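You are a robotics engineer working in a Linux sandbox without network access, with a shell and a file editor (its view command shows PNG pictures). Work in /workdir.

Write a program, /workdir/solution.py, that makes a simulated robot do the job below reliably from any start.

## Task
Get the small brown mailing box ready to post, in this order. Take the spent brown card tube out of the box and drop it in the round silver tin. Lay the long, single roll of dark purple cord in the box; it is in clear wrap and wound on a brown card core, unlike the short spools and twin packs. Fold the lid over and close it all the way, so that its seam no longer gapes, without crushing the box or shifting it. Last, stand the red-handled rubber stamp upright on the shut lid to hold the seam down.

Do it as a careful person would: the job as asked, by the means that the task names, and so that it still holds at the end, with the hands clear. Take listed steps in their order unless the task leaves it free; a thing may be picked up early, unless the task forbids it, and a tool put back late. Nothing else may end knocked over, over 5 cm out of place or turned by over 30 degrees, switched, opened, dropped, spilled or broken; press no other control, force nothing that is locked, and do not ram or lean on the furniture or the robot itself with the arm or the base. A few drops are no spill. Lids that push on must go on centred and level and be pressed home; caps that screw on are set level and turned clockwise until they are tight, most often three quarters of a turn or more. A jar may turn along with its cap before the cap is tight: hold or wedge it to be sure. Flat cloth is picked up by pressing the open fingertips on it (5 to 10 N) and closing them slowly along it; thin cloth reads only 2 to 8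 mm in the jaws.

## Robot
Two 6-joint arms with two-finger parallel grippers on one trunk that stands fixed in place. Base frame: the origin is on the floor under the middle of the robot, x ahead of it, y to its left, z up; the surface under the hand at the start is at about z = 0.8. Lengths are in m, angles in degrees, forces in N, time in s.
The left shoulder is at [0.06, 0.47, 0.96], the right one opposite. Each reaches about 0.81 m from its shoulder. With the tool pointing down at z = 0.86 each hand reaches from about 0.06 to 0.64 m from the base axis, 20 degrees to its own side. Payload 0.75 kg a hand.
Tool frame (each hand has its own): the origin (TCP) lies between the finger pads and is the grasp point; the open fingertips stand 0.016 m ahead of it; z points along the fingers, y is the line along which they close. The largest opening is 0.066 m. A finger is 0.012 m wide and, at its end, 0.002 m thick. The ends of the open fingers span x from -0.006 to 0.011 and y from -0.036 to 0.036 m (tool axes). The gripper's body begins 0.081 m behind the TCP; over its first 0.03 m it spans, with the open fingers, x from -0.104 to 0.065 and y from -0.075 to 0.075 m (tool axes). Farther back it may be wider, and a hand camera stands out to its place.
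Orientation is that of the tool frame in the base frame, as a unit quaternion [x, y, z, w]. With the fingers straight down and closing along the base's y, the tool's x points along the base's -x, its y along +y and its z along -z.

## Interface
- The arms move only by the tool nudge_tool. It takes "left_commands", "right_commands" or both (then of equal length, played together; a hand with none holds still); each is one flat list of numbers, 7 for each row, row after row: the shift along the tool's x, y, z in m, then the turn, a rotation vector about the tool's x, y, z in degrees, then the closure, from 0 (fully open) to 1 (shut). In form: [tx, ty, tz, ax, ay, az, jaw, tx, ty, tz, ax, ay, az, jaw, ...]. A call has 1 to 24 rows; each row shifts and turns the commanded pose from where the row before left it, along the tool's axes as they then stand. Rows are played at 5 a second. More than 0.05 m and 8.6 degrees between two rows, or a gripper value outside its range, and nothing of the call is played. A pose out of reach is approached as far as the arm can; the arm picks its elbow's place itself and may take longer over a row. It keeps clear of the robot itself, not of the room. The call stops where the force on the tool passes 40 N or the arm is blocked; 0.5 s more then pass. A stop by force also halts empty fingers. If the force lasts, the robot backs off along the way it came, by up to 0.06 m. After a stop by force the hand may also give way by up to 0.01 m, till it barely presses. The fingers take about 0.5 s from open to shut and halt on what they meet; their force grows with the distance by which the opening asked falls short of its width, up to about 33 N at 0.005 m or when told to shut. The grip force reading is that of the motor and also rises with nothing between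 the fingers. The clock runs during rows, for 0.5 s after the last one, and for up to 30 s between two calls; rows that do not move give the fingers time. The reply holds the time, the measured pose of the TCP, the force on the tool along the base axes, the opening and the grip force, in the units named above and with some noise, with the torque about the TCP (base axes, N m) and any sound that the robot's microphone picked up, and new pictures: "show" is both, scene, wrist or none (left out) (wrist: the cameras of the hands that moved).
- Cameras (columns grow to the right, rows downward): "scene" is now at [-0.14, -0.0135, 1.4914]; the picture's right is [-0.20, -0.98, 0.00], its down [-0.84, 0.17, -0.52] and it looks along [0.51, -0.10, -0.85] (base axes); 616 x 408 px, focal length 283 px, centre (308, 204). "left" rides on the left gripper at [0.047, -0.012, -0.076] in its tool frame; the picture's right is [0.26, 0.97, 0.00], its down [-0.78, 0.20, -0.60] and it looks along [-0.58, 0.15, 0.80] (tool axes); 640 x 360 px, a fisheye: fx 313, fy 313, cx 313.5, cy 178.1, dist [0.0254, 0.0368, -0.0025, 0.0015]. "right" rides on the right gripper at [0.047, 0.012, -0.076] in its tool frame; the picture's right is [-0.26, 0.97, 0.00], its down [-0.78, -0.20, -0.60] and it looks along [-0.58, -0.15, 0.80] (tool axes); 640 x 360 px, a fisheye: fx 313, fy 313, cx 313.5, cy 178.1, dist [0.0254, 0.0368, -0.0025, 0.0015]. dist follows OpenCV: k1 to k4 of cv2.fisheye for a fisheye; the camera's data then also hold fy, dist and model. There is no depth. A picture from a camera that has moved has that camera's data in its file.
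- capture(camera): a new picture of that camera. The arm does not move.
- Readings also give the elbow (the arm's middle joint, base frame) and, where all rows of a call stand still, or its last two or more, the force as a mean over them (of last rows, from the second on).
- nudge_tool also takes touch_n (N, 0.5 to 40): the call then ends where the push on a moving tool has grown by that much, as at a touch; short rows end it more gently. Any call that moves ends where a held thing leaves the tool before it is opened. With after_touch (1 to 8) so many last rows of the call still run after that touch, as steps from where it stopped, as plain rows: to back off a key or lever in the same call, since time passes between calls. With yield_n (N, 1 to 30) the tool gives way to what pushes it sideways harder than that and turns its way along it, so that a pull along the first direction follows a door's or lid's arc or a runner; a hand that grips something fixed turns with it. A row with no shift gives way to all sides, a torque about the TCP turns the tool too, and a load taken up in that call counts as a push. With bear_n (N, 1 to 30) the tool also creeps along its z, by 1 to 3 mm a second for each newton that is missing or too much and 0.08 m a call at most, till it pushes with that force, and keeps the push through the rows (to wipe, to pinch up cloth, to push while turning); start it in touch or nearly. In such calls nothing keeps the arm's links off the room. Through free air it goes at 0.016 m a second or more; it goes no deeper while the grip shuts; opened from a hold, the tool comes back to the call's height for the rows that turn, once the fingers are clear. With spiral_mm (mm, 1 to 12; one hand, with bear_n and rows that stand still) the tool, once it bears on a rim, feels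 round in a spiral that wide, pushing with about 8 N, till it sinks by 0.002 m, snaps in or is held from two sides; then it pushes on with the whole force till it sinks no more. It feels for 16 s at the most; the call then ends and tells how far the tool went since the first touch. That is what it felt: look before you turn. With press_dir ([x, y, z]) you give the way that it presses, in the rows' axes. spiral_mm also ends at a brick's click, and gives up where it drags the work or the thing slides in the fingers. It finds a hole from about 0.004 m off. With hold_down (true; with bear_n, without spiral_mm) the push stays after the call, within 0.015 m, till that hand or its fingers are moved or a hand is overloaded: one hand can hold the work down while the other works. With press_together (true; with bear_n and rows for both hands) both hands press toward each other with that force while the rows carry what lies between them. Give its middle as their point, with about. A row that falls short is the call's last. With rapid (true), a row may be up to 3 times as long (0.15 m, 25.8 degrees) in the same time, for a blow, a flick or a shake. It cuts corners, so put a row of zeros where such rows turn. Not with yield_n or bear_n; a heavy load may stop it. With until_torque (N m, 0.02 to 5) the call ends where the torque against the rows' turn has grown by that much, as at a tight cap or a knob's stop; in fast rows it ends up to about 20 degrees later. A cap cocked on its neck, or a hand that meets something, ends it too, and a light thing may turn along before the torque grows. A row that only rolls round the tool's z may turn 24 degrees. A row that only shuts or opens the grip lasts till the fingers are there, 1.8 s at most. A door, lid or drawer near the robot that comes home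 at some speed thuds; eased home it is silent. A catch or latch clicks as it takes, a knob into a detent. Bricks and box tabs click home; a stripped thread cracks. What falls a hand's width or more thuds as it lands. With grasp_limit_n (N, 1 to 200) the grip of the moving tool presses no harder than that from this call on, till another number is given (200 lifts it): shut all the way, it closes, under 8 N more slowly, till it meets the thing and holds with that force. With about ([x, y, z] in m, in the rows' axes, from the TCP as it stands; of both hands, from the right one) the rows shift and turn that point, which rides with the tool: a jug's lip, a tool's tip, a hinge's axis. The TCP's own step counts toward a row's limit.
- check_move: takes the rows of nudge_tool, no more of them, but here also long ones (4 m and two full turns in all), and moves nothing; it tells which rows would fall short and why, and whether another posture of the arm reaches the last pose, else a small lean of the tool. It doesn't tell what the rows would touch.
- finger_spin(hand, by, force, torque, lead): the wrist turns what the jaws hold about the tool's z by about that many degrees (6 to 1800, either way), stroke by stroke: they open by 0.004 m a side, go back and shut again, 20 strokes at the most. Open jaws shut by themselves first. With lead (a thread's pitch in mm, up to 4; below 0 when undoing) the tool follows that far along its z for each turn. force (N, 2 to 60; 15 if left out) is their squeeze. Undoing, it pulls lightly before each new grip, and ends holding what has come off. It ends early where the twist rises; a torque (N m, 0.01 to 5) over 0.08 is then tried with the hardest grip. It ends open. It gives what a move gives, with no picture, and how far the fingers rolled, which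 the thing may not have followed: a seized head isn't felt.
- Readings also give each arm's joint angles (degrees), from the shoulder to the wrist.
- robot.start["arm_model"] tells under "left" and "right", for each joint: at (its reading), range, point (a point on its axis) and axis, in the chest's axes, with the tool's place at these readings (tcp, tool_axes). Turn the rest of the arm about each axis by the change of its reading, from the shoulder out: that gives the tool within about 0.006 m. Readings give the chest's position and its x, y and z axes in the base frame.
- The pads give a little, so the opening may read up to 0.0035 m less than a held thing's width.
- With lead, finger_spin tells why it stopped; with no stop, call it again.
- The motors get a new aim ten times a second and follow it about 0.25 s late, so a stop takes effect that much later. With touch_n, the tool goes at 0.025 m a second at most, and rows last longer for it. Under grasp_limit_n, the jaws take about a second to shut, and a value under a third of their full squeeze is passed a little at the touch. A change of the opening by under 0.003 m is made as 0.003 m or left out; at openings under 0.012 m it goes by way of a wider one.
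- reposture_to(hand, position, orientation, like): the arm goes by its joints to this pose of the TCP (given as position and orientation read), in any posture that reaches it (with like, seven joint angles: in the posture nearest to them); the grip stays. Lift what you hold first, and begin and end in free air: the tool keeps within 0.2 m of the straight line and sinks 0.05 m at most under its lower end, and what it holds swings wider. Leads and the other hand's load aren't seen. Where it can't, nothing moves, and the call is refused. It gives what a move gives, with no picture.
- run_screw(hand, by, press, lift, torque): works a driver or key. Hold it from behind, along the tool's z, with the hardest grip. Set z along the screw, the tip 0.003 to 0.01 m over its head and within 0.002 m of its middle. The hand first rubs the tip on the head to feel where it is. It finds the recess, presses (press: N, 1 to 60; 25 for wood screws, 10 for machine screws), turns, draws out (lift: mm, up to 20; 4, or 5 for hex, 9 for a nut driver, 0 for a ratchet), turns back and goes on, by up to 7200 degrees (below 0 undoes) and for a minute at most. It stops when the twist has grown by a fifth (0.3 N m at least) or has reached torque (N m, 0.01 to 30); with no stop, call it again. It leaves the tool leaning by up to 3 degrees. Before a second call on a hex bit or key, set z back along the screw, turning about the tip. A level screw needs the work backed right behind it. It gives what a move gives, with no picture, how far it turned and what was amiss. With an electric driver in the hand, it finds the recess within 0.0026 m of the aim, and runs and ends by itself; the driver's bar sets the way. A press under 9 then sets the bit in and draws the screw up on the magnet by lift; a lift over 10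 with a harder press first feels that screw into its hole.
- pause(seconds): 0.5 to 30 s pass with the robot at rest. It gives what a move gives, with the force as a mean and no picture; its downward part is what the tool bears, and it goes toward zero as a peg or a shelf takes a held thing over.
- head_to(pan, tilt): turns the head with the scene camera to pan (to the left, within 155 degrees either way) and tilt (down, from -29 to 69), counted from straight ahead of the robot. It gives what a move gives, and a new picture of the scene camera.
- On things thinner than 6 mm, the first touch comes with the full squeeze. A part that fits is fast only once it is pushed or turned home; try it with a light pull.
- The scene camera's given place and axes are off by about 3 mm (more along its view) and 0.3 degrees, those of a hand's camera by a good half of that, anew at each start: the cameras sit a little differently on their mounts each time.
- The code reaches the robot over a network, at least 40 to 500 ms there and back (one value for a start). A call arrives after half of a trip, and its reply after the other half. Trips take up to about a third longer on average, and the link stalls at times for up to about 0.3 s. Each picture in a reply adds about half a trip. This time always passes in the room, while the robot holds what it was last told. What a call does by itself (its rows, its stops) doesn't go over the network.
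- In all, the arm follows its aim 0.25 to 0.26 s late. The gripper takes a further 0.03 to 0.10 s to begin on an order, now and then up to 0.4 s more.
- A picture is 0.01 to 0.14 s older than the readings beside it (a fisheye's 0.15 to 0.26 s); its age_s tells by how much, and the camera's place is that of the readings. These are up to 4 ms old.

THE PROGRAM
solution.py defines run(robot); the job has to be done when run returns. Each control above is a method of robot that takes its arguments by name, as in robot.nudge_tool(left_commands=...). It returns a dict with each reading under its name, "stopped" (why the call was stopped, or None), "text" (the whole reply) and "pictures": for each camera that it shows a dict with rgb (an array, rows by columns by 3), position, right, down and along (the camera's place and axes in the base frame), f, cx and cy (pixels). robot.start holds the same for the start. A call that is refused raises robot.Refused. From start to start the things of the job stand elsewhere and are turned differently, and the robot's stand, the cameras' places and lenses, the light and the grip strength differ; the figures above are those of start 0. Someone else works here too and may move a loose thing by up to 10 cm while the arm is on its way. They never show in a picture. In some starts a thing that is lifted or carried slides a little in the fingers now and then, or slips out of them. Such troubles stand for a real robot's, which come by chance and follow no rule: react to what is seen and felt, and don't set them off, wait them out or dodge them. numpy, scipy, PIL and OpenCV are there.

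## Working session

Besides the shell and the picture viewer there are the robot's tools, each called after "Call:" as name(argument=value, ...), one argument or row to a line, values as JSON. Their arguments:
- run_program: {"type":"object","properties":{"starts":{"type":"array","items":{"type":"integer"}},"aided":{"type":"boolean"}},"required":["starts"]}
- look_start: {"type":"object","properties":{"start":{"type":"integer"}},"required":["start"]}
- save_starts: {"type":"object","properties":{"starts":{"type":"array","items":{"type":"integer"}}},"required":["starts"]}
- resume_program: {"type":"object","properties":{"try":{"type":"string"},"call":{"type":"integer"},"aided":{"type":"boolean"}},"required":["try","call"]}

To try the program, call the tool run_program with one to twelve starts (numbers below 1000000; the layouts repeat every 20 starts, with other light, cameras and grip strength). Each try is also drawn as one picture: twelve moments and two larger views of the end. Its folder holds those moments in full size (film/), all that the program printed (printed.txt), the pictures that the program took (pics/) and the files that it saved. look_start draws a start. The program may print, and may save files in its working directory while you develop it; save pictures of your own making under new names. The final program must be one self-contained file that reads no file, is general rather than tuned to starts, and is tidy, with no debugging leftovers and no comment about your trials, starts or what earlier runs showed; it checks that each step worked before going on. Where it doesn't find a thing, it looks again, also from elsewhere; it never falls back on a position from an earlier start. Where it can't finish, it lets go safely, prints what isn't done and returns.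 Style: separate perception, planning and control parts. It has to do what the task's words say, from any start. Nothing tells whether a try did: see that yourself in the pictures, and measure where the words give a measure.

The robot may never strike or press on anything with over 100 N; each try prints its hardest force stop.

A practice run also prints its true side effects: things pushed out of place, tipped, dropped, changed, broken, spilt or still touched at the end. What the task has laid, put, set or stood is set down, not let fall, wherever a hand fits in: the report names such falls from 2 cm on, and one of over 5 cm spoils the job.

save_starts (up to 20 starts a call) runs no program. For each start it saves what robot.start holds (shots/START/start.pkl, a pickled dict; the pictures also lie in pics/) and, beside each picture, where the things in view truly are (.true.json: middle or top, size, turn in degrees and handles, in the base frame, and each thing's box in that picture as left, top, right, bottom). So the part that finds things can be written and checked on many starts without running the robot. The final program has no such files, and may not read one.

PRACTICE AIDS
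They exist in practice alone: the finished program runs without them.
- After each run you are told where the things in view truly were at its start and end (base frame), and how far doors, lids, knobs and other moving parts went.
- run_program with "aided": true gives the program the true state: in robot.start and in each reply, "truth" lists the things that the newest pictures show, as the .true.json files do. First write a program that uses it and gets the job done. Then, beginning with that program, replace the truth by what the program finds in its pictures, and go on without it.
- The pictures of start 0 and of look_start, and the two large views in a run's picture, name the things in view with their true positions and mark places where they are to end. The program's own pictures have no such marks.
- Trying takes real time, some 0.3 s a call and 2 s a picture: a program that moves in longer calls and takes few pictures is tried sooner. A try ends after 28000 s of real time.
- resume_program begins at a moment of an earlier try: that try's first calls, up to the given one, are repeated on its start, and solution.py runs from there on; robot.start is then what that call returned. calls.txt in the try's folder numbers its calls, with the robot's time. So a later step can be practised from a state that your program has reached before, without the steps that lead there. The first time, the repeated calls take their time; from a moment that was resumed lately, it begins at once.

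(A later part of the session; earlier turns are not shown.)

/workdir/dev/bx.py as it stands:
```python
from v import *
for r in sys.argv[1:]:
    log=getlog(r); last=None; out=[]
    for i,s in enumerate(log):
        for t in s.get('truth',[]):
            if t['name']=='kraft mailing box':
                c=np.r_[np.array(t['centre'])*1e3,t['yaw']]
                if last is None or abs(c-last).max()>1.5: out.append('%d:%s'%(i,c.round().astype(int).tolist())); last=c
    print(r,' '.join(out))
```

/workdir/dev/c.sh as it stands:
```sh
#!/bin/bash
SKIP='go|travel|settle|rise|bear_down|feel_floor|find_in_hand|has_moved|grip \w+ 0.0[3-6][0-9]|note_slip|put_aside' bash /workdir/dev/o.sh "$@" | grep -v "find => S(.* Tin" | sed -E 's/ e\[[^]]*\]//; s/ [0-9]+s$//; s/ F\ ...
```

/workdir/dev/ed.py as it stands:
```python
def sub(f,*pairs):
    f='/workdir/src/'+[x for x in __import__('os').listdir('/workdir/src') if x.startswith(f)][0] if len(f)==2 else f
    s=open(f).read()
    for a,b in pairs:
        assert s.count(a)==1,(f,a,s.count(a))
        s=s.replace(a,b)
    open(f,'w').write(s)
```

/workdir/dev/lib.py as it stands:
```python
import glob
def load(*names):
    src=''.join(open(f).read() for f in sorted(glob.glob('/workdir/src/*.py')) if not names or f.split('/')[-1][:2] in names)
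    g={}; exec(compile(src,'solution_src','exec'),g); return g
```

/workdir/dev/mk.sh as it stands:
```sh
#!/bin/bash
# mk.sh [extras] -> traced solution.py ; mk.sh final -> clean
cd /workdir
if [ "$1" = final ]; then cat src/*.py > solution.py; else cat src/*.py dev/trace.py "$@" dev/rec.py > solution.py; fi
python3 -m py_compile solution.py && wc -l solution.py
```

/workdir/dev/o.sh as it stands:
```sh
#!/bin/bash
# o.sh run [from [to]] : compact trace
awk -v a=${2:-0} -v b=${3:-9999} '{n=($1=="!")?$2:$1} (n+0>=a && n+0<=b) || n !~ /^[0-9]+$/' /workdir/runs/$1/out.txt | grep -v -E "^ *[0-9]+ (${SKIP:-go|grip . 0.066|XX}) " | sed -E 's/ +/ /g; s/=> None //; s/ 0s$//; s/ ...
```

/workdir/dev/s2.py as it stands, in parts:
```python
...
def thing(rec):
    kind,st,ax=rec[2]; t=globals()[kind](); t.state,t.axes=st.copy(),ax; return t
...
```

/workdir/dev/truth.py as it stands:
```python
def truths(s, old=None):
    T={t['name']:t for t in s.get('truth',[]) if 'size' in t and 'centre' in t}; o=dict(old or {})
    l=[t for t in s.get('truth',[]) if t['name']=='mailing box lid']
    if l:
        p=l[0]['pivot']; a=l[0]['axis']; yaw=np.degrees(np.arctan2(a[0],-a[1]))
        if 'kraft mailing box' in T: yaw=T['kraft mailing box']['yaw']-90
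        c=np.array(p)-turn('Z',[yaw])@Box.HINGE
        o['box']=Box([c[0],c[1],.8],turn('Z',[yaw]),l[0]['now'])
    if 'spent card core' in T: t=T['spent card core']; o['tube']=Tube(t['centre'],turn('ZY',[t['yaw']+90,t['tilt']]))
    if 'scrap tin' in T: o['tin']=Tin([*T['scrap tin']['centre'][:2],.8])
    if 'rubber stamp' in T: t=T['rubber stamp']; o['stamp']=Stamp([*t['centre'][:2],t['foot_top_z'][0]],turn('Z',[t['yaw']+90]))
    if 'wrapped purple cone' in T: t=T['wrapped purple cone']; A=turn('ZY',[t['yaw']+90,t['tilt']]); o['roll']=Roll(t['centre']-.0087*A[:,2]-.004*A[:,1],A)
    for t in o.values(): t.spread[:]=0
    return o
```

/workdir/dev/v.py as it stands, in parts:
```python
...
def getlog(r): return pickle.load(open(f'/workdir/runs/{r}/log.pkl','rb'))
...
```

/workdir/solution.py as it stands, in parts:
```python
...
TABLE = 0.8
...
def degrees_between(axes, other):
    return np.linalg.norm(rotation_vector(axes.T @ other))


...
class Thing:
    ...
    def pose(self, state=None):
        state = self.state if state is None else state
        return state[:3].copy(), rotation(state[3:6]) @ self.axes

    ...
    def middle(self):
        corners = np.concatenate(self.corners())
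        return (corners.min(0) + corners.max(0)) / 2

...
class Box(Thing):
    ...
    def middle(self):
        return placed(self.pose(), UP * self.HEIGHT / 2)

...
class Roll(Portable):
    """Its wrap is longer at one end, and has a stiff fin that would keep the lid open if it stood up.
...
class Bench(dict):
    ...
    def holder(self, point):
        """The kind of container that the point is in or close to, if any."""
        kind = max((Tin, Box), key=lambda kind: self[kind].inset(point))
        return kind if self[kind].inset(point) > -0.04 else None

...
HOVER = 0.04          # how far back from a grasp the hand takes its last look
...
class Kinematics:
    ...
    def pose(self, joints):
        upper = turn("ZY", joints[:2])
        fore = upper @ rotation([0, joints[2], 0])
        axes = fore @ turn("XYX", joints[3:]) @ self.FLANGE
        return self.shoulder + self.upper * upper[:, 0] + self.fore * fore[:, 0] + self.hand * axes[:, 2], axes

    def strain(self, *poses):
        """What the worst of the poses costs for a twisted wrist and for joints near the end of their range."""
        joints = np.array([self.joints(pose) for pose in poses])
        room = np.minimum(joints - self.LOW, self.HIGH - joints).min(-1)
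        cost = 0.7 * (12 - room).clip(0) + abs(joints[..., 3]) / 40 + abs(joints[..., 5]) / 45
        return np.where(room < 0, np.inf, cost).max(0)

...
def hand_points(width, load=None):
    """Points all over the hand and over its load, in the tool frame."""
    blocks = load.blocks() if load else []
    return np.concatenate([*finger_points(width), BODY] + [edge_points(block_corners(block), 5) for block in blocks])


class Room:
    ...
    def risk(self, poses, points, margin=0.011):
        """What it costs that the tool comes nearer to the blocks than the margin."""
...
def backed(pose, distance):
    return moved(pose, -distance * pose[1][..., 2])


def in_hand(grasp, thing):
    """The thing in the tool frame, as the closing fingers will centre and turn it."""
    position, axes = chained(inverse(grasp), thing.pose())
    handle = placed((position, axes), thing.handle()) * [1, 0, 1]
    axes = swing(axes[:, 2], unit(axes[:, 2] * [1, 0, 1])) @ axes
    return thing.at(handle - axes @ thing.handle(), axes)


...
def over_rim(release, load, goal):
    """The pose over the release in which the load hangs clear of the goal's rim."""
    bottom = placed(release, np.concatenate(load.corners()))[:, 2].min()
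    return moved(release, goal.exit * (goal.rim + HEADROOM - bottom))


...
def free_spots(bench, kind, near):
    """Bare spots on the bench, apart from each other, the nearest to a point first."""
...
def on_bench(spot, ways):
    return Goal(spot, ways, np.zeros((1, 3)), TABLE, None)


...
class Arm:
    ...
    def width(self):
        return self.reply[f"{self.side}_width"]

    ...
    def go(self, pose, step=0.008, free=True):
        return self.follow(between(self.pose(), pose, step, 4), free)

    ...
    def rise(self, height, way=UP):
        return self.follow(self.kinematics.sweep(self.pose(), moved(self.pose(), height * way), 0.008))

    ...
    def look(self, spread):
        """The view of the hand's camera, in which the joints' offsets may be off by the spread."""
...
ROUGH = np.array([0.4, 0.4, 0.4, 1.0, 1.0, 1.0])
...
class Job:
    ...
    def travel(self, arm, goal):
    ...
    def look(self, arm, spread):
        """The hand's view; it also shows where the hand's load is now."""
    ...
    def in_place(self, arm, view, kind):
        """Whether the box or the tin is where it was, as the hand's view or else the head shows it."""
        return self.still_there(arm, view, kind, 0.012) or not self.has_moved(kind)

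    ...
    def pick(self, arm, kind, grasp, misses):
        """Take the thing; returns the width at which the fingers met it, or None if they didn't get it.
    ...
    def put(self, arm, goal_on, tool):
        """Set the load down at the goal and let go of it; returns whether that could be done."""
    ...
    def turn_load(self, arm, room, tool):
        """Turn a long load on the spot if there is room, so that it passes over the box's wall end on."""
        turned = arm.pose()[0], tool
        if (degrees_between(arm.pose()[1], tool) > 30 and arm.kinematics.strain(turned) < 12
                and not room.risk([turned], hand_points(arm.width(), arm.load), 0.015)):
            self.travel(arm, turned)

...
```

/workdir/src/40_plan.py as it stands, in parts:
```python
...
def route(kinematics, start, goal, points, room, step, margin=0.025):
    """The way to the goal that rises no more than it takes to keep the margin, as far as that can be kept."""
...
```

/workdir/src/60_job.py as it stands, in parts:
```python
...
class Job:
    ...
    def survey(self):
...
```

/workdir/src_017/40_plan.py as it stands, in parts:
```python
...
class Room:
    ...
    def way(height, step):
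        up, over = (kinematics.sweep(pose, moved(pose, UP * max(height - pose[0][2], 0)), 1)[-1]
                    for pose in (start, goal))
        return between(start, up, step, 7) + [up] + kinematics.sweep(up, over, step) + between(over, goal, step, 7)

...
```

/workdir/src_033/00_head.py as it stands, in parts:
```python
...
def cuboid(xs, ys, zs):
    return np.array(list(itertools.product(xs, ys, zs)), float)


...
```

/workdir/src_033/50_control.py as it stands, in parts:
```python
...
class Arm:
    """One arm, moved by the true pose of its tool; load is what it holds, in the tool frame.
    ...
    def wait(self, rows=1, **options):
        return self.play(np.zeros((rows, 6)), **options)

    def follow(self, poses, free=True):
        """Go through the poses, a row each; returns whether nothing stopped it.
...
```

```bash
cd /workdir; cat dev/rec.py; ls dev; cat dev/drop2.py; cat dev/ed.py
```

```text
class _Recorder:
    def __init__(self, robot):
        self._r = robot; self.start = robot.start; self.Refused = robot.Refused; self.log = []
        self._add('start', {}, robot.start)
    def _add(self, name, kw, s):
        d = {k: v for k, v in s.items() if k not in ('pictures',)}
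        d['pictures'] = {c: dict(p) for c, p in s.get('pictures', {}).items()}
        d['call'] = (name, kw); self.log.append(d)
    def __getattr__(self, name):
        f = getattr(self._r, name)
        def g(**kw):
            assert len(self.log) < 330, 'too many calls'
            s = f(**kw); self._add(name, kw, s); return s
        return g
_run = run
def run(robot):
    import pickle, traceback
    np.set_printoptions(suppress=True, linewidth=200)
    r = _Recorder(robot); globals()['REC'] = r
    import io, contextlib
    buf = io.StringIO(); tb = None
    with contextlib.redirect_stdout(buf):
        try: _run(r)
        except Exception: tb = traceback.format_exc()
    open('out.txt', 'w').write(buf.getvalue() + (tb or ''))
    print('\n'.join(l[:200] for l in buf.getvalue().splitlines() if not l.startswith(('left', 'right', ' ', '#')))[-900:])
    if tb: print(tb[-500:])
    pickle.dump(r.log, open('log.pkl', 'wb'))
ad.py
an2.py
an3.py
base.py
bx.py
c.sh
common.py
ctl0.py
drop.py
drop2.py
drop3.py
drops.py
e1.py
e2.py
e3.py
e4.py
e5.py
e6.py
ed.py
efit.py
exp1.py
exp2.py
exp3.py
exp4.py
exp5.py
exp6.py
exp7.py
exp8.py
exp9.py
f1.py
f2.py
f3.py
f4.py
f5.py
f6.py
f7.py
f8.py
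fin.py
final_v1.py.txt
fing.py
g1.py
g2.py
g3.py
g4.py
g5.py
g6.py
hist.py
k1.py
k2.py
k3.py
kin.py
l1.py
lib.py
ls.py
m.png
m2.png
mk.sh
mm.py
mont.py
n1.py
n2.py
n3.py
n4.py
n5.py
n6.py
n7.py
n8.py
o.sh
p1.py
p2.py
q1.py
q10.py
q11.py
q12.py
q13.py
q14.py
q15.py
q16.py
q2.py
q3.py
q4.py
q5.py
q6.py
q7.py
q8.py
q9.py
r1.py
r2.py
r3.py
rec.py
ref.pkl
refind.py
rf.py
s1.py
s2.py
s3.py
s4.py
s5.py
shape.py
t1.py
t2.py
t3.py
t4.py
tab.py
trace.py
truecam.py
truestart.py
truth.py
v.py
w1.py
w2.py
w3.py
w4.py


# practice only: let go in mid carry, to rehearse the recovery
DROPS = {Tube: 0, Roll: 1, Stamp: 0}
def _drops():
    travel, play, state = Job.travel, Arm.play, {}
    def t(self, arm, goal):
        rng = state.setdefault('rng', np.random.default_rng(int(abs(self.robot.start['left_position'][0] * 1e4 + self.robot.start['right_joint angles'][0] * 77))))
        kind = type(arm.load)
        state['armed'] = bool(arm.load) and DROPS[kind] > 0 and not (np.linalg.norm(goal[0] - arm.pose()[0]) < 0.01 and rng.random() < 0.8)
        try: return travel(self, arm, goal)
        finally: state['armed'] = False
    def p(self, rows, **o):
        if not (state.get('armed') and self.load and len(rows) > 6): return play(self, rows, **o)
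        state['armed'] = False; DROPS[type(self.load)] -= 1
        k = int(state['rng'].integers(3, len(rows) + 1)); rows = (list(rows) + [np.zeros(6)] * 2)[:k + 2][:24]; k = len(rows) - 2
        jaw = float(1 - min(self.width() + 0.014, 0.066) / 0.066)
        cmd = np.ravel([[*row, 1.0 if i < k - 1 else jaw] for i, row in enumerate(rows)]).astype(float).tolist()
        self.reply = self.robot.nudge_tool(**{self.side + '_commands': cmd}, show='none')
        print(' %3d DROP %s row %d at %s' % (len(REC.log) - 1, self.load.NAME, k, self.pose()[0].round(3)))
        self.aim = self.kinematics.joints(self.reading()); self.jaw = jaw
        raise Slipped
    Job.travel, Arm.play = t, p
    def do(self):
        self.survey()
        for name, step in list(self.steps)[:3]:
            try: step(); self.steps = [s for s in self.steps if s[0] != name]
            except Unfinished as e:
                print('Stopped:', e)
                if 'lid' in name: raise
    Job.do = do
_drops()
def sub(f,*pairs):
    f='/workdir/src/'+[x for x in __import__('os').listdir('/workdir/src') if x.startswith(f)][0] if len(f)==2 else f
    s=open(f).read()
    for a,b in pairs:
        assert s.count(a)==1,(f,a,s.count(a))
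        s=s.replace(a,b)
    open(f,'w').write(s)
```

```bash
cd /workdir; cp -r src src_040; cd dev; python3 - <<'E'
from ed import sub
sub('50',
("""        self.robot, self.side, self.reply, self.load = robot, side, robot.start, None
""","""        self.robot, self.side, self.reply = robot, side, robot.start
        self.load, self.taken_at = None, 0.0      # and the opening at which the fingers met it
"""),
("""    def lead(self, pose):
""","""    def twisted(self):
        \"\"\"Whether a roll that was taken lying flat has turned in the fingers, so that its pose is unknown.\"\"\"
        return isinstance(self.load, Roll) and self.load.flat and self.width() < self.taken_at - 0.0025

    def lead(self, pose):
"""),
("""        self.reply = self.robot.nudge_tool(**commands, **{"show": "none", **options})
""","""        width = self.width()
        self.reply = self.robot.nudge_tool(**commands, **{"show": "none", **options})
"""),
("        if self.load and stopped:\n","        if self.load and (stopped or self.width() < width - 0.001):      # the load may still be sliding\n"))
sub('40',
("""def plan_release(""","""def turn_on_the_spot(arm, room, tool):
    \"\"\"The pose, if any is needed and has room, in which the roll is turned to pass over a wall end on.\"\"\"
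    turned = arm.pose()[0], tool
    wanted = isinstance(arm.load, Roll) and degrees_between(arm.pose()[1], tool) > 30
    if wanted and arm.kinematics.strain(turned) < 12:
        if not room.risk([turned], hand_points(arm.width(), arm.load), 0.015):
            yield turned


def plan_release("""))
sub('60',
("""        \"\"\"Take the thing; returns the width at which the fingers met it, or None if they didn't get it.

        After two misses, it needn't show up in the last look.
        \"\"\"
""","""        \"\"\"Take the thing; returns whether the fingers got it. After two misses it needn't show in the last look.\"\"\"
"""),
("""and misses < 2:
            return None
""","""and misses < 2:
            return False
"""),
("arm.load, width = in_hand(arm.pose(), thing), arm.width()","arm.load, arm.taken_at = in_hand(arm.pose(), thing), arm.width()"),
("                return width\n","                return True\n"),
("""        arm.go(backed(grasp, HOVER))
        return None
""","""        arm.go(backed(grasp, HOVER))
        return False
"""),
("""            if kind is Roll:
                self.turn_load(arm, room, release[1])
            self.travel(arm, over_rim(release, arm.load, goal))
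            view, tool = self.look(arm, ROUGH), release[1]
            if goal.landmark and not self.in_place(arm, view, goal.landmark):
""","""            for pose in (*turn_on_the_spot(arm, room, release[1]), over_rim(release, arm.load, goal)):
                if arm.twisted():
                    return False
                self.travel(arm, pose)
            view, tool = self.look(arm, ROUGH), release[1]
            if arm.twisted() or (goal.landmark and not self.in_place(arm, view, goal.landmark)):
"""),
("""    def turn_load(self, arm, room, tool):
        \"\"\"Turn a long load on the spot if there is room, so that it passes over the box's wall end on.\"\"\"
        turned = arm.pose()[0], tool
        if (degrees_between(arm.pose()[1], tool) > 30 and arm.kinematics.strain(turned) < 12
                and not room.risk([turned], hand_points(arm.width(), arm.load), 0.015)):
            self.travel(arm, turned)

""",""),
("""        \"\"\"Set the load down on a bare spot of the bench; returns False if it had to be set down where it was.\"\"\"
""","""        \"\"\"Set the load down on a bare spot of the bench; returns False if that had to be done by feel alone.\"\"\"
"""),
("""        for spot in itertools.islice(free_spots(self.bench, type(thing), thing.middle()), 4):
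            if self.put(arm, lambda bench: on_bench(spot, ways[tilts < tilts.min() + 0.01]), arm.pose()[1]):
                return True
""","""        spots = free_spots(self.bench, type(thing), thing.middle())
        for spot in spots:
            if self.put(arm, lambda bench: on_bench(spot, ways[tilts < tilts.min() + 0.01]), arm.pose()[1]):
                return True
        if spots and self.bench.holder(arm.pose()[0]):
            arm.rise(max(DANGLING - arm.pose()[0][2], 0.01))
            self.travel(arm, (np.r_[spots[0][:2], DANGLING], arm.pose()[1]))
"""),
("""                width = self.pick(arm, kind, plan.grasp, misses)
                if not width:
""","""                if not self.pick(arm, kind, plan.grasp, misses):
"""),
("not thing.flat and width > Roll.ON_EDGE","not thing.flat and arm.taken_at > Roll.ON_EDGE"),
("SHUT = 2.2            # the most that the lid's angle may measure when it is shut\n",
 "SHUT = 2.2            # the most that the lid's angle may measure when it is shut\nDANGLING = TABLE + 0.14      # at this height of the hand, a load clears the walls however it hangs\n"))
sub('40',
("""    \"\"\"Bare spots on the bench, apart from each other, the nearest to a point first.\"\"\"
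""","""    \"\"\"A few bare spots on the bench, apart from each other, the nearest to a point first.\"\"\"
"""),
("""            chosen.append(spot)
            yield spot
""","""            chosen.append(spot)
    return chosen[:4]
"""),
("for spot in itertools.islice(free_spots(bench, type(thing), thing.middle()), 4):","for spot in free_spots(bench, type(thing), thing.middle()):"))
E
cat > replay.py <<'E'


# practice only: feed the logged replies of an earlier try up to a call, then go on live (use with resume_program)
def _replay(path, upto):
    import pickle
    old = pickle.load(open(path, 'rb'))
    class Fed:
        def __init__(self, robot):
            self._r, self._n, self.start, self.Refused = robot, 0, old[0], robot.Refused
        def __getattr__(self, name):
            def g(**kw):
                self._n += 1
                if self._n <= upto:
                    assert old[self._n]['call'][0] == name, (self._n, name)
                    return old[self._n]
                return getattr(self._r, name)(**kw)
            return g
    return Fed
E
cd ..; printf '_run0 = run\n' > /dev/null; cat > /tmp/rp_tail.py <<'E'
_run_rec = run
def run(robot):
    _run_rec(_replay('/workdir/runs/040_start198/log.pkl', 40)(robot))
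E
cat src/*.py dev/trace.py dev/replay.py dev/rec.py /tmp/rp_tail.py > solution.py; python3 -m py_compile solution.py; awk 'length>120' src/*.py
```

```text
(no output)
```

Call:
resume_program(
  try="040_start198",
  call=40,
  aided=true,
)

```text
start 198: the program ran to its end; ended at 424 s after 112 calls; force stops 0; side effects: none; picture: runs/041_start198/film.png
truly, at the start (base frame, m): spent card core middle [0.39, 0.05, 0.825], turned -90.0 degrees; scrap tin top [0.421, -0.076, 0.804], turned 13.0 degrees; wrapped purple cone middle [0.444, 0.226, 0.815], turned -90.0 degrees; mailing box top [0.39, 0.05, 0.804], turned 90.0 degrees; mailing box lid middle [0.318, 0.05, 0.901], turned to 110.0 degrees (shut 0.0, open 115.0); rubber stamp middle [0.38, -0.212, 0.839], turned 82.0 degrees; mailing box top top [0.314, 0.05, 0.905], turned 90.0 degrees; scrap tin middle [0.421, -0.076, 0.825], turned 13.0 degrees; kraft mailing box middle [0.39, 0.05, 0.821], turned 90.0 degrees; prussian blue cord spool middle [0.603, 0.168, 0.922], turned -90.0 degrees; whale-fall blue cord spool middle [0.603, 0.139, 0.922], turned -90.0 degrees; iceland blue cord spool middle [0.603, 0.198, 0.922], turned -90.0 degrees; jade blue cord spool middle [0.603, 0.109, 0.922], turned -90.0 degrees; wave blue cord spool middle [0.632, 0.168, 0.956], turned -90.0 degrees; moonlight blue cord spool middle [0.632, 0.138, 0.956], turned -90.0 degrees; sea blue cord spool middle [0.632, 0.197, 0.956], turned -90.0 degrees
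truly, at the end (base frame, m): spent card core middle [0.414, -0.082, 0.825], turned -150.0 degrees; mailing box top [0.394, 0.047, 0.804], turned 89.0 degrees; mailing box lid middle [0.403, 0.047, 0.842], turned to -0.0 degrees (shut 0.0, open 115.0); rubber stamp middle [0.415, 0.051, 0.883], turned 82.0 degrees; mailing box top top [0.409, 0.047, 0.844], turned 89.0 degrees; sponge middle [0.32, -0.55, 0.816]; spray bottle trigger middle [0.388, -0.757, 1.025], turned to -0.0 degrees (shut 0.0, open 20.0); wrapped coral spool middle [0.538, 0.386, 0.814], turned 72.0 degrees; wrapped lilac spool middle [0.527, 0.341, 0.814], turned 174.0 degrees; wrapped ivory spool middle [0.554, 0.493, 0.814], turned 46.0 degrees; red cord sample sachet middle [0.55, -0.515, 0.801], turned -86.0 degrees; spray bottle middle [0.42, -0.775, 0.935], turned -30.0 degrees; green cord sample sachet middle [0.54, -0.595, 0.801], turned -96.0 degrees; blossom twin pack middle [0.585, 0.439, 0.814], turned -52.0 degrees; blue cord cone middle [0.605, 0.55, 0.862], turned -90.0 degrees
truly, parts that move: mailing box lid turns from 0 (shut) to 115 (open) degrees: 110 at the start, -0 to 110.4 on the way, -0 at the end; bench scale tare button slides from 0 (shut) to 2 (open) mm: -0 at the start, -0 to -0 on the way, -0 at the end; spray bottle trigger turns from 0 (shut) to 20 (open) degrees: -0 at the start, -0 to -0 on the way, -0 at the end
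! 42 stopped in row 6 (left hand): the held thing left the tool; the commanded pose is now the measured one []
The box is ready to post.
```

```bash
cd /workdir; bash dev/c.sh 041_start198 38 80; cd dev; python3 bx.py 041_start198; python3 - <<'E'
from v import *
log=getlog('041_start198')
for i in range(38,46):
    s=log[i]; print(i,s['call'][0],s['clock'],s['left_width'], s['left_finger_force'], s['left_position'],end=' ')
    print([[x[k] for k in ('centre','yaw','tilt','foot_top_z')] for x in s['truth'] if x['name']=='wrapped purple cone'][:1])
E
```

```text
 38 grip L 0 28.000 at [.4333 .2309 .8184] w.042
 39 pick L 0 => True
! 42 stopped in row 6 (L hand): the held thing L the tool
 45 find => S(.87 Box[.3877 .0519] yaw .9 lid 107.2)
 49 find => S(.81 Roll?[.4061 .1878 .815] z[-.44 .9 -0])
 49 read_label Roll?[.4061 .1878 .815] z[-.44 .9 -0] => Roll?[.4061 .1878 .815] z[.44 -.9 0]
 49 plan_move => T(8.1 L ([.406 .188 .824] <-64,2,0>) -> ([.387 .053 .83] <-88,2,-8>) Box)
 51 align => S(.83 Roll?[.4059 .1873 .815] z[.43 -.9 0]) d[5 9 1]
 51 pick L 0 => False
 52 find => S(.89 Box[.3879 .0519] yaw .9 lid 107.3)
 55 find => S(.80 Roll?[.3965 .1891 .8151] z[-.45 .9 0])
 55 read_label Roll?[.3965 .1891 .8151] z[-.45 .9 0] => Roll?[.3965 .1891 .8151] z[.45 -.9 -0]
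 55 plan_move => T(8.2 L ([.396 .19 .82] <-64,10,0>) -> ([.384 .053 .828] <-87,10,-8>) Box)
 57 align => S(.84 Roll?[.3967 .1886 .8151] z[.45 -.9 -0]) d[-1 7 0]
 62 grip L 0 28.000 at [.3999 .1846 .8179] w.029
 63 pick L 1 => True
 67 lower L ([.403 .196 .819] <-60,11,1>) => True
 69 put L <-64,13,1> => True
 71 tip_over L
 72 find => S(.95 Box[.3886 .0508] yaw .8 lid 109.2)
 75 find => S(.74 Roll?[.4046 .2014 .8152] z[-.5 .86 0])
 75 read_label Roll?[.4046 .2014 .8152] z[-.5 .86 0] => Roll?[.4046 .2014 .8152] z[.5 -.86 -0]
 75 plan_move => T(8.0 L ([.404 .202 .824] <-60,2,0>) -> ([.387 .053 .83] <-88,2,-8>) Box)
 77 align => S(.66 Roll?[.4045 .2009 .8152] z[.5 -.86 -0]) d[5 7 3]
 77 pick L 0 => False
 78 find => S(.95 Box[.3883 .051] yaw 1.2 lid 108.8)
The box is ready to post.
041_start198 0:[390, 50, 821, 90] 63:[390, 48, 821, 89] 116:[393, 47, 821, 89]
38 nudge_tool 113.2 0.0421 29.5 [0.4393, 0.2196, 0.8201] [[[0.445, 0.225, 0.816], -90.0, 91, [0.798, 0.833]]]
39 nudge_tool 114.9 0.0421 30.0 [0.4423, 0.2167, 0.846] [[[0.448, 0.222, 0.841], -91.0, 91, [0.823, 0.859]]]
40 nudge_tool 120.2 0.0407 25.4 [0.4476, 0.2149, 0.8483] [[[0.446, 0.217, 0.845], -179.0, 91, [0.821, 0.87]]]
41 pause 152.1 0.0405 25.5 [0.4493, 0.2152, 0.8466] [[[0.448, 0.217, 0.844], -179.0, 90, [0.82, 0.868]]]
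42 nudge_tool 154.3 0.0 21.0 [0.4448, 0.1767, 0.8924] [[[0.406, 0.169, 0.821], 28.0, 91, [0.793, 0.85]]]
43 pause 156.2 0.0 21.3 [0.4448, 0.1773, 0.8917] [[[0.406, 0.169, 0.821], 28.0, 91, [0.793, 0.85]]]
44 nudge_tool 158.4 0.0 21.2 [0.4434, 0.1785, 0.9444] [[[0.406, 0.169, 0.821], 28.0, 91, [0.793, 0.85]]]
45 head_to 159.8 0.0 20.7 [0.4435, 0.1785, 0.9452] [[[0.406, 0.169, 0.821], 28.0, 91, [0.793, 0.85]]]
```

```bash
cd /workdir/dev; python3 - <<'E'
from ed import sub
sub('40',
("""def turn_on_the_spot(arm, room, tool):
    \"\"\"The pose, if any is needed and has room, in which the roll is turned to pass over a wall end on.\"\"\"
    turned = arm.pose()[0], tool
    wanted = isinstance(arm.load, Roll) and degrees_between(arm.pose()[1], tool) > 30
    if wanted and arm.kinematics.strain(turned) < 12:
        if not room.risk([turned], hand_points(arm.width(), arm.load), 0.015):
            yield turned


""",""))
sub('60',
("""            for pose in (*turn_on_the_spot(arm, room, release[1]), over_rim(release, arm.load, goal)):
                if arm.twisted():
                    return False
                self.travel(arm, pose)
            view, tool = self.look(arm, ROUGH), release[1]
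            if arm.twisted() or (goal.landmark and not self.in_place(arm, view, goal.landmark)):
""","""            if kind is Roll:
                self.turn_load(arm, room, release[1])
            self.travel(arm, over_rim(release, arm.load, goal))
            if arm.twisted():
                return False
            view, tool = self.look(arm, ROUGH), release[1]
            if goal.landmark and not self.in_place(arm, view, goal.landmark):
"""),
("""    def lower(self, arm, release, goal):
""","""    def turn_load(self, arm, room, tool):
        \"\"\"Turn a long load on the spot if there is room, so that it passes over the box's wall end on.\"\"\"
        turned = arm.pose()[0], tool
        if (degrees_between(arm.pose()[1], tool) > 30 and arm.kinematics.strain(turned) < 12
                and not room.risk([turned], hand_points(arm.width(), arm.load), 0.015)):
            self.travel(arm, turned)

    def lower(self, arm, release, goal):
"""),
("""    def travel(self, arm, goal):
""","""    def travel(self, arm, goal):
        \"\"\"Go round the things to the pose. The roll goes in short legs, and no further once it is twisted.\"\"\"
"""),
("""            if arm.follow(route(arm.kinematics, arm.pose(), goal, points, room, 0.015 if arm.load else 0.03)):
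                return
""","""            way = route(arm.kinematics, arm.pose(), goal, points, room, 0.015 if arm.load else 0.03)
            leg = 4 if isinstance(arm.load, Roll) else len(way)
            if all(arm.twisted() or arm.follow(way[first:first + leg]) for first in range(0, len(way), leg)):
                return
"""),
("""            arm.rise(max(DANGLING - arm.pose()[0][2], 0.01))
            self.travel(arm, (np.r_[spots[0][:2], DANGLING], arm.pose()[1]))
""","""            for spot in (arm.pose()[0], spots[0]):
                arm.go((np.r_[spot[:2], DANGLING], arm.pose()[1]), 0.015)
"""))
E
cd ..; grep -n "def thinned" -A14 src/*.py; grep -n "def between" -A12 src/00_head.py; sed -n '/def put_aside/,/return False/p' src/60_job.py; bash dev/c.sh 041_start198 78 125 | cut -c1-150
```

```text
src/00_head.py:87:def thinned(poses, step, degrees):
src/00_head.py-88-    """As few of the closely spaced poses as keeps them at most step and degrees apart; the first is left out."""
src/00_head.py-89-    kept = poses[:1]
src/00_head.py-90-    for pose, following in zip(poses[1:], poses[2:]):
src/00_head.py-91-        if len(between(kept[-1], following, step, degrees)) > 1:
src/00_head.py-92-            kept.append(pose)
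src/00_head.py-93-    return kept[1:] + poses[-1:]
src/00_head.py-94-
src/00_head.py-95-
src/00_head.py-96-def cuboid(xs, ys, zs):
src/00_head.py-97-    return np.array(list(itertools.product(xs, ys, zs)), float)
src/00_head.py-98-
src/00_head.py-99-
src/00_head.py-100-def edge_points(corners, count):
src/00_head.py-101-    """Points on the lines between all pairs of corners."""
80:def between(start, end, step, degrees):
81-    """Poses on the straight way to end, at most step and degrees apart; start is left out."""
82-    shift, twist = end[0] - start[0], rotation_vector(start[1].T @ end[1])
83-    count = int(max(1, np.ceil(np.linalg.norm(shift) / step), np.ceil(np.linalg.norm(twist) / degrees)))
84-    return [(start[0] + shift * k / count, start[1] @ rotation(twist * k / count)) for k in range(1, count + 1)]
85-
86-
87-def thinned(poses, step, degrees):
88-    """As few of the closely spaced poses as keeps them at most step and degrees apart; the first is left out."""
89-    kept = poses[:1]
90-    for pose, following in zip(poses[1:], poses[2:]):
91-        if len(between(kept[-1], following, step, degrees)) > 1:
92-            kept.append(pose)
    def put_aside(self, arm):
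        """Set the load down on a bare spot of the bench; returns False if that had to be done by feel alone."""
        thing = arm.placed_load()
        ways = np.array([sign * axes[:, 2] for _, axes in thing.STANCES for sign in (1, -1)])
        tilts = abs(ways[:, 2] - thing.axes[2, 2])
        spots = free_spots(self.bench, type(thing), thing.middle())
        for spot in spots:
            if self.put(arm, lambda bench: on_bench(spot, ways[tilts < tilts.min() + 0.01]), arm.pose()[1]):
                return True
        if spots and self.bench.holder(arm.pose()[0]):
            for spot in (arm.pose()[0], spots[0]):
                arm.go((np.r_[spot[:2], DANGLING], arm.pose()[1]), 0.015)
        self.set_down(arm)
        return False
 78 find => S(.95 Box[.3883 .051] yaw 1.2 lid 108.8)
 81 find => S(.85 Roll?[.3979 .1957 .8151] z[-.55 .83 0])
 81 read_label Roll?[.3979 .1957 .8151] z[-.55 .83 0] => Roll?[.3979 .1957 .8151] z[.55 -.83 -0]
 81 plan_move => T(7.9 L ([.398 .196 .824] <-56,2,0>) -> ([.387 .053 .83] <-88,2,-8>) Box)
 83 align => S(.96 Roll?[.398 .1955 .8151] z[.55 -.84 -0]) d[1 2 1]
 87 grip L 0 28.000 at [.3989 .1968 .8171] w.028
 88 pick L 1 => True
 92 lower L ([.4 .194 .818] <-60,2,0>) => True
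 94 put L <-58,2,0> => True
 99 tip_over L
 100 find => S(.95 Box[.3884 .0509] yaw 1.1 lid 108.8)
 103 find => S(.88 Roll?[.4378 .2124 .8148] z[-.43 .9 0])
 103 read_label Roll?[.4378 .2124 .8148] z[-.43 .9 0] => Roll^[.4378 .2124 .8148] z[-.43 .9 0]
 103 plan_move => T(8.4 L ([.443 .216 .82] <-64,10,0>) -> ([.381 .064 .83] <-85,10,-16>) Box)
 105 align => S(.80 Roll^[.4379 .2123 .8148] z[-.43 .9 0]) d[0 1 1]
 109 grip L 0 28.000 at [.4476 .2129 .8182] w.039
 110 pick L 0 => True
 112 align => S(.05 Box[.3878 .0526] yaw 2.0 lid 110.6) d[1 -0 1]
 113 find => S(.83 Box[.3878 .0512] yaw 1.7 lid 108.7)
 115 lower L ([.381 .06 .83] <-85,10,-16>) => True
 117 put L <-85,10,-16> => True
 120 align => S(.95 Box[.388 .0523] yaw 1.7 lid 112.8) d[-3 1 -0]
 120 find => S(.92 Roll^[.37 .0669 .8189] z[-.06 1 0])
 120 read_label Roll^[.37 .0669 .8189] z[-.06 1 0] => Roll^[.37 .0669 .8189] z[-.06 1 0]
 121 grip L 0 5 at [.3751 .0888 .9704] w.000
The box is ready to post.
```

```bash
cd /workdir; cat > dev/replay.py <<'E'


# practice only: feed the logged replies of an earlier try up to a call, then go on live (use with resume_program)
def _replay(path, upto):
    import pickle
    old = pickle.load(open(path, 'rb'))
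    class Fed:
        def __init__(self, robot):
            self._r, self._n, self.start, self.Refused = robot, 0, old[0], robot.Refused
            globals()['FED'] = self
        def __getattr__(self, name):
            def g(**kw):
                if self._n < upto:
                    if name == 'pause' and old[self._n + 1]['call'][0] != name: return old[self._n]
                    self._n += 1
                    assert old[self._n]['call'][0] == name, (self._n, name)
                    return old[self._n]
                return getattr(self._r, name)(**kw)
            return g
    return Fed
E
cat > /tmp/rp_tail.py <<'E'
_run_rec = run
def run(robot):
    _run_rec(_replay('/workdir/runs/040_start198/log.pkl', 41)(robot))
E
cat src/*.py dev/trace.py dev/replay.py dev/rec.py /tmp/rp_tail.py | sed 's/leg = 4 if isinstance(arm.load, Roll) else/leg = 4 if isinstance(arm.load, Roll) and FED._n >= 41 else/' > solution.py; python3 -m py_compile solution.py
```

```text
(no output)
```

Call:
resume_program(
  try="040_start198",
  call=41,
  aided=true,
)

```text
start 198: the program ran to its end; ended at 272 s after 43 calls; force stops 0; side effects: none; picture: runs/042_start198/film.png
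truly, at the start (base frame, m): spent card core middle [0.39, 0.05, 0.825], turned -90.0 degrees; scrap tin top [0.421, -0.076, 0.804], turned 13.0 degrees; wrapped purple cone middle [0.444, 0.226, 0.815], turned -90.0 degrees; mailing box top [0.39, 0.05, 0.804], turned 90.0 degrees; mailing box lid middle [0.318, 0.05, 0.901], turned to 110.0 degrees (shut 0.0, open 115.0); rubber stamp middle [0.38, -0.212, 0.839], turned 82.0 degrees; mailing box top top [0.314, 0.05, 0.905], turned 90.0 degrees; scrap tin middle [0.421, -0.076, 0.825], turned 13.0 degrees; kraft mailing box middle [0.39, 0.05, 0.821], turned 90.0 degrees; prussian blue cord spool middle [0.603, 0.168, 0.922], turned -90.0 degrees; whale-fall blue cord spool middle [0.603, 0.139, 0.922], turned -90.0 degrees; iceland blue cord spool middle [0.603, 0.198, 0.922], turned -90.0 degrees; jade blue cord spool middle [0.603, 0.109, 0.922], turned -90.0 degrees; wave blue cord spool middle [0.632, 0.168, 0.956], turned -90.0 degrees; moonlight blue cord spool middle [0.632, 0.138, 0.956], turned -90.0 degrees; sea blue cord spool middle [0.632, 0.197, 0.956], turned -90.0 degrees
truly, at the end (base frame, m): spent card core middle [0.414, -0.082, 0.825], turned -150.0 degrees; mailing box top [0.393, 0.049, 0.804], turned 90.0 degrees; mailing box lid middle [0.402, 0.049, 0.842], turned to -0.0 degrees (shut 0.0, open 115.0); rubber stamp middle [0.412, 0.05, 0.883], turned 83.0 degrees; mailing box top top [0.408, 0.049, 0.844], turned 90.0 degrees; sponge middle [0.32, -0.55, 0.816]; spray bottle trigger middle [0.388, -0.757, 1.025], turned to -0.0 degrees (shut 0.0, open 20.0); wrapped coral spool middle [0.538, 0.386, 0.814], turned 72.0 degrees; wrapped lilac spool middle [0.527, 0.341, 0.814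], turned 174.0 degrees; wrapped ivory spool middle [0.554, 0.493, 0.814], turned 46.0 degrees; red cord sample sachet middle [0.55, -0.515, 0.801], turned -86.0 degrees; spray bottle middle [0.42, -0.775, 0.935], turned -30.0 degrees; green cord sample sachet middle [0.54, -0.595, 0.801], turned -96.0 degrees; blossom twin pack middle [0.585, 0.439, 0.814], turned -52.0 degrees; blue cord cone middle [0.605, 0.55, 0.862], turned -90.0 degrees
truly, parts that move: mailing box lid turns from 0 (shut) to 115 (open) degrees: 110 at the start, -0 to 110.2 on the way, -0 at the end; spray bottle trigger turns from 0 (shut) to 20 (open) degrees: -0 at the start, -0 to -0 on the way, -0 at the end; bench scale tare button slides from 0 (shut) to 2 (open) mm: -0 at the start, -0 to -0 on the way, -0 at the end
The box is ready to post.
```

```bash
cd /workdir; bash dev/c.sh 042_start198 38 125 | cut -c1-150; cd dev; python3 bx.py 042_start198; python3 - <<'E'
from v import *
log=getlog('042_start198')
for i in range(38,48):
    s=log[i]; print(i,s['call'][0],s['clock'],s['left_width'], s['left_finger_force'], s['left_position'],end=' ')
    print([[x[k] for k in ('centre','yaw','tilt','foot_top_z')] for x in s['truth'] if x['name']=='wrapped purple cone'][:1])
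E
```

```text
 38 grip L 0 28.000 at [.4333 .2309 .8184] w.042
 39 pick L 0 => True
 44 align => S(.17 Box[.3878 .0526] yaw 2.0 lid 110.6) d[2 -0 1]
 45 find => S(.82 Box[.3868 .0522] yaw 1.9 lid 108.9)
 48 lower L ([.381 .06 .83] <-85,10,-16>) => True
 50 put L <-85,10,-16> => True
 53 align => S(.97 Box[.3879 .0524] yaw 2.0 lid 112.7) d[-1 0 -1]
 53 find => S(.94 Roll^[.3678 .0653 .819] z[-.06 1 0])
 53 read_label Roll^[.3678 .0653 .819] z[-.06 1 0] => Roll^[.3678 .0653 .819] z[-.06 1 0]
 54 grip L 0 5 at [.3772 .0865 .9707] w.001
 63 find => S(.76 Box[.3933 .0493] yaw -.6 lid -.1)
 63 align => S(.94 Box[.393 .0495] yaw .4 lid 1.2) d[6 -2 0]
 64 find => S(.83 Box[.3932 .0493] yaw -.6 lid -.2)
 67 find => S(.97 Stamp[.3813 -.2109 .8001] z[0 .01 1])
 67 plan_move => T(2.4 R ([.381 -.21 .863] <60,26,0>) -> ([.41 .049 .905] <60,26,0>) Box)
 69 align => S(.96 Stamp[.3811 -.211 .8001] z[0 .01 1]) d[0 2 -1]
 72 grip R 0 20.000 at [.3825 -.2085 .8635] w.024
 73 pick R Stamp ([.381 -.21 .863] <60,26,0>) 0 => True
 76 align => S(.24 Box[.3933 .0494] yaw -.5 lid 2.4) d[1 -1 1]
 77 find => S(1.00 Box[.3933 .0494] yaw -.4 lid -.3)
 79 lower R ([.411 .052 .905] <62,27,-5>) => True
 81 put R <60,26,0> => True
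 84 align => S(.99 Box[.3932 .0491] yaw .4 lid .9) d[1 -1 -1]
 84 find => S(.96 Stamp[.4124 .0511 .8442] z[0 .01 1])
The box is ready to post.
042_start198 0:[390, 50, 821, 90] 42:[368, -17, 821, 79] 43:[390, 50, 821, 90] 57:[392, 49, 821, 90]
38 nudge_tool 113.2 0.0421 29.5 [0.4393, 0.2196, 0.8201] [[[0.445, 0.225, 0.816], -90.0, 91, [0.798, 0.833]]]
39 nudge_tool 114.9 0.0421 30.0 [0.4423, 0.2167, 0.846] [[[0.448, 0.222, 0.841], -91.0, 91, [0.823, 0.859]]]
40 nudge_tool 120.2 0.0407 25.4 [0.4476, 0.2149, 0.8483] [[[0.446, 0.217, 0.845], -179.0, 91, [0.821, 0.87]]]
41 pause 120.2 0.0407 25.4 [0.4476, 0.2149, 0.8483] [[[0.446, 0.217, 0.845], -179.0, 91, [0.821, 0.87]]]
42 nudge_tool 124.8 0.0291 29.5 [0.4013, 0.0499, 0.886] [[[0.4, 0.065, 0.853], 145.0, 28, [0.792, 0.913]]]
43 pause 156.7 0.0411 27.2 [0.3991, 0.0496, 0.8797] [[[0.4, 0.055, 0.874], -179.0, 92, [0.849, 0.898]]]
44 nudge_tool 157.7 0.0411 26.8 [0.3991, 0.0496, 0.8796] [[[0.4, 0.055, 0.874], -179.0, 92, [0.849, 0.898]]]
45 head_to 159.4 0.0411 26.8 [0.399, 0.0496, 0.8794] [[[0.4, 0.055, 0.873], -179.0, 92, [0.849, 0.898]]]
46 nudge_tool 161.4 0.0411 26.7 [0.4016, 0.0468, 0.8911] [[[0.403, 0.051, 0.885], -180.0, 90, [0.861, 0.908]]]
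47 nudge_tool 162.8 0.0411 27.2 [0.397, 0.0489, 0.8749] [[[0.398, 0.054, 0.869], -179.0, 91, [0.845, 0.893]]]
```

```bash
cd /workdir; cat > dev/twist.py <<'E'


# practice only: take the roll off centre and ease the grip in mid carry, to rehearse the recovery
def _twist():
    follow, state, grips = Arm.follow, {'n': 0}, Roll.GRIPS
    Roll.GRIPS = cuboid((-0.03, 0.03), [0], (0.005, 0.009))
    def f(self, poses, free=True):
        done = follow(self, poses, free)
        if isinstance(self.load, Roll) and 'done' not in state:
            k = state.setdefault('k', 4 + int(abs(self.robot.start['left_position'][0]) * 1e4) % 6)
            state['n'] += 1
            if state['n'] >= k or self.pose()[0][1] < state.get('y', 0) + 0.02:
                state['done'] = True; Roll.GRIPS = grips
                self.wait(8, grasp_limit_n=1); self.wait(4, grasp_limit_n=28)
                self.taken_at += 0.01
                print(' %3d TWIST at %s w %.4f' % (len(REC.log) - 1, self.pose()[0].round(3), self.width()))
        return done
    Arm.follow = f
    def do(self):
        state['y'] = 0
        self.survey(); state['y'] = self.bench[Box].state[1]
        for name, step in list(self.steps)[:2]:
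            step(); self.steps = [s for s in self.steps if s[0] != name]
    Job.do = do
_twist()
E
bash dev/mk.sh dev/twist.py
```

```text
1839 solution.py
```

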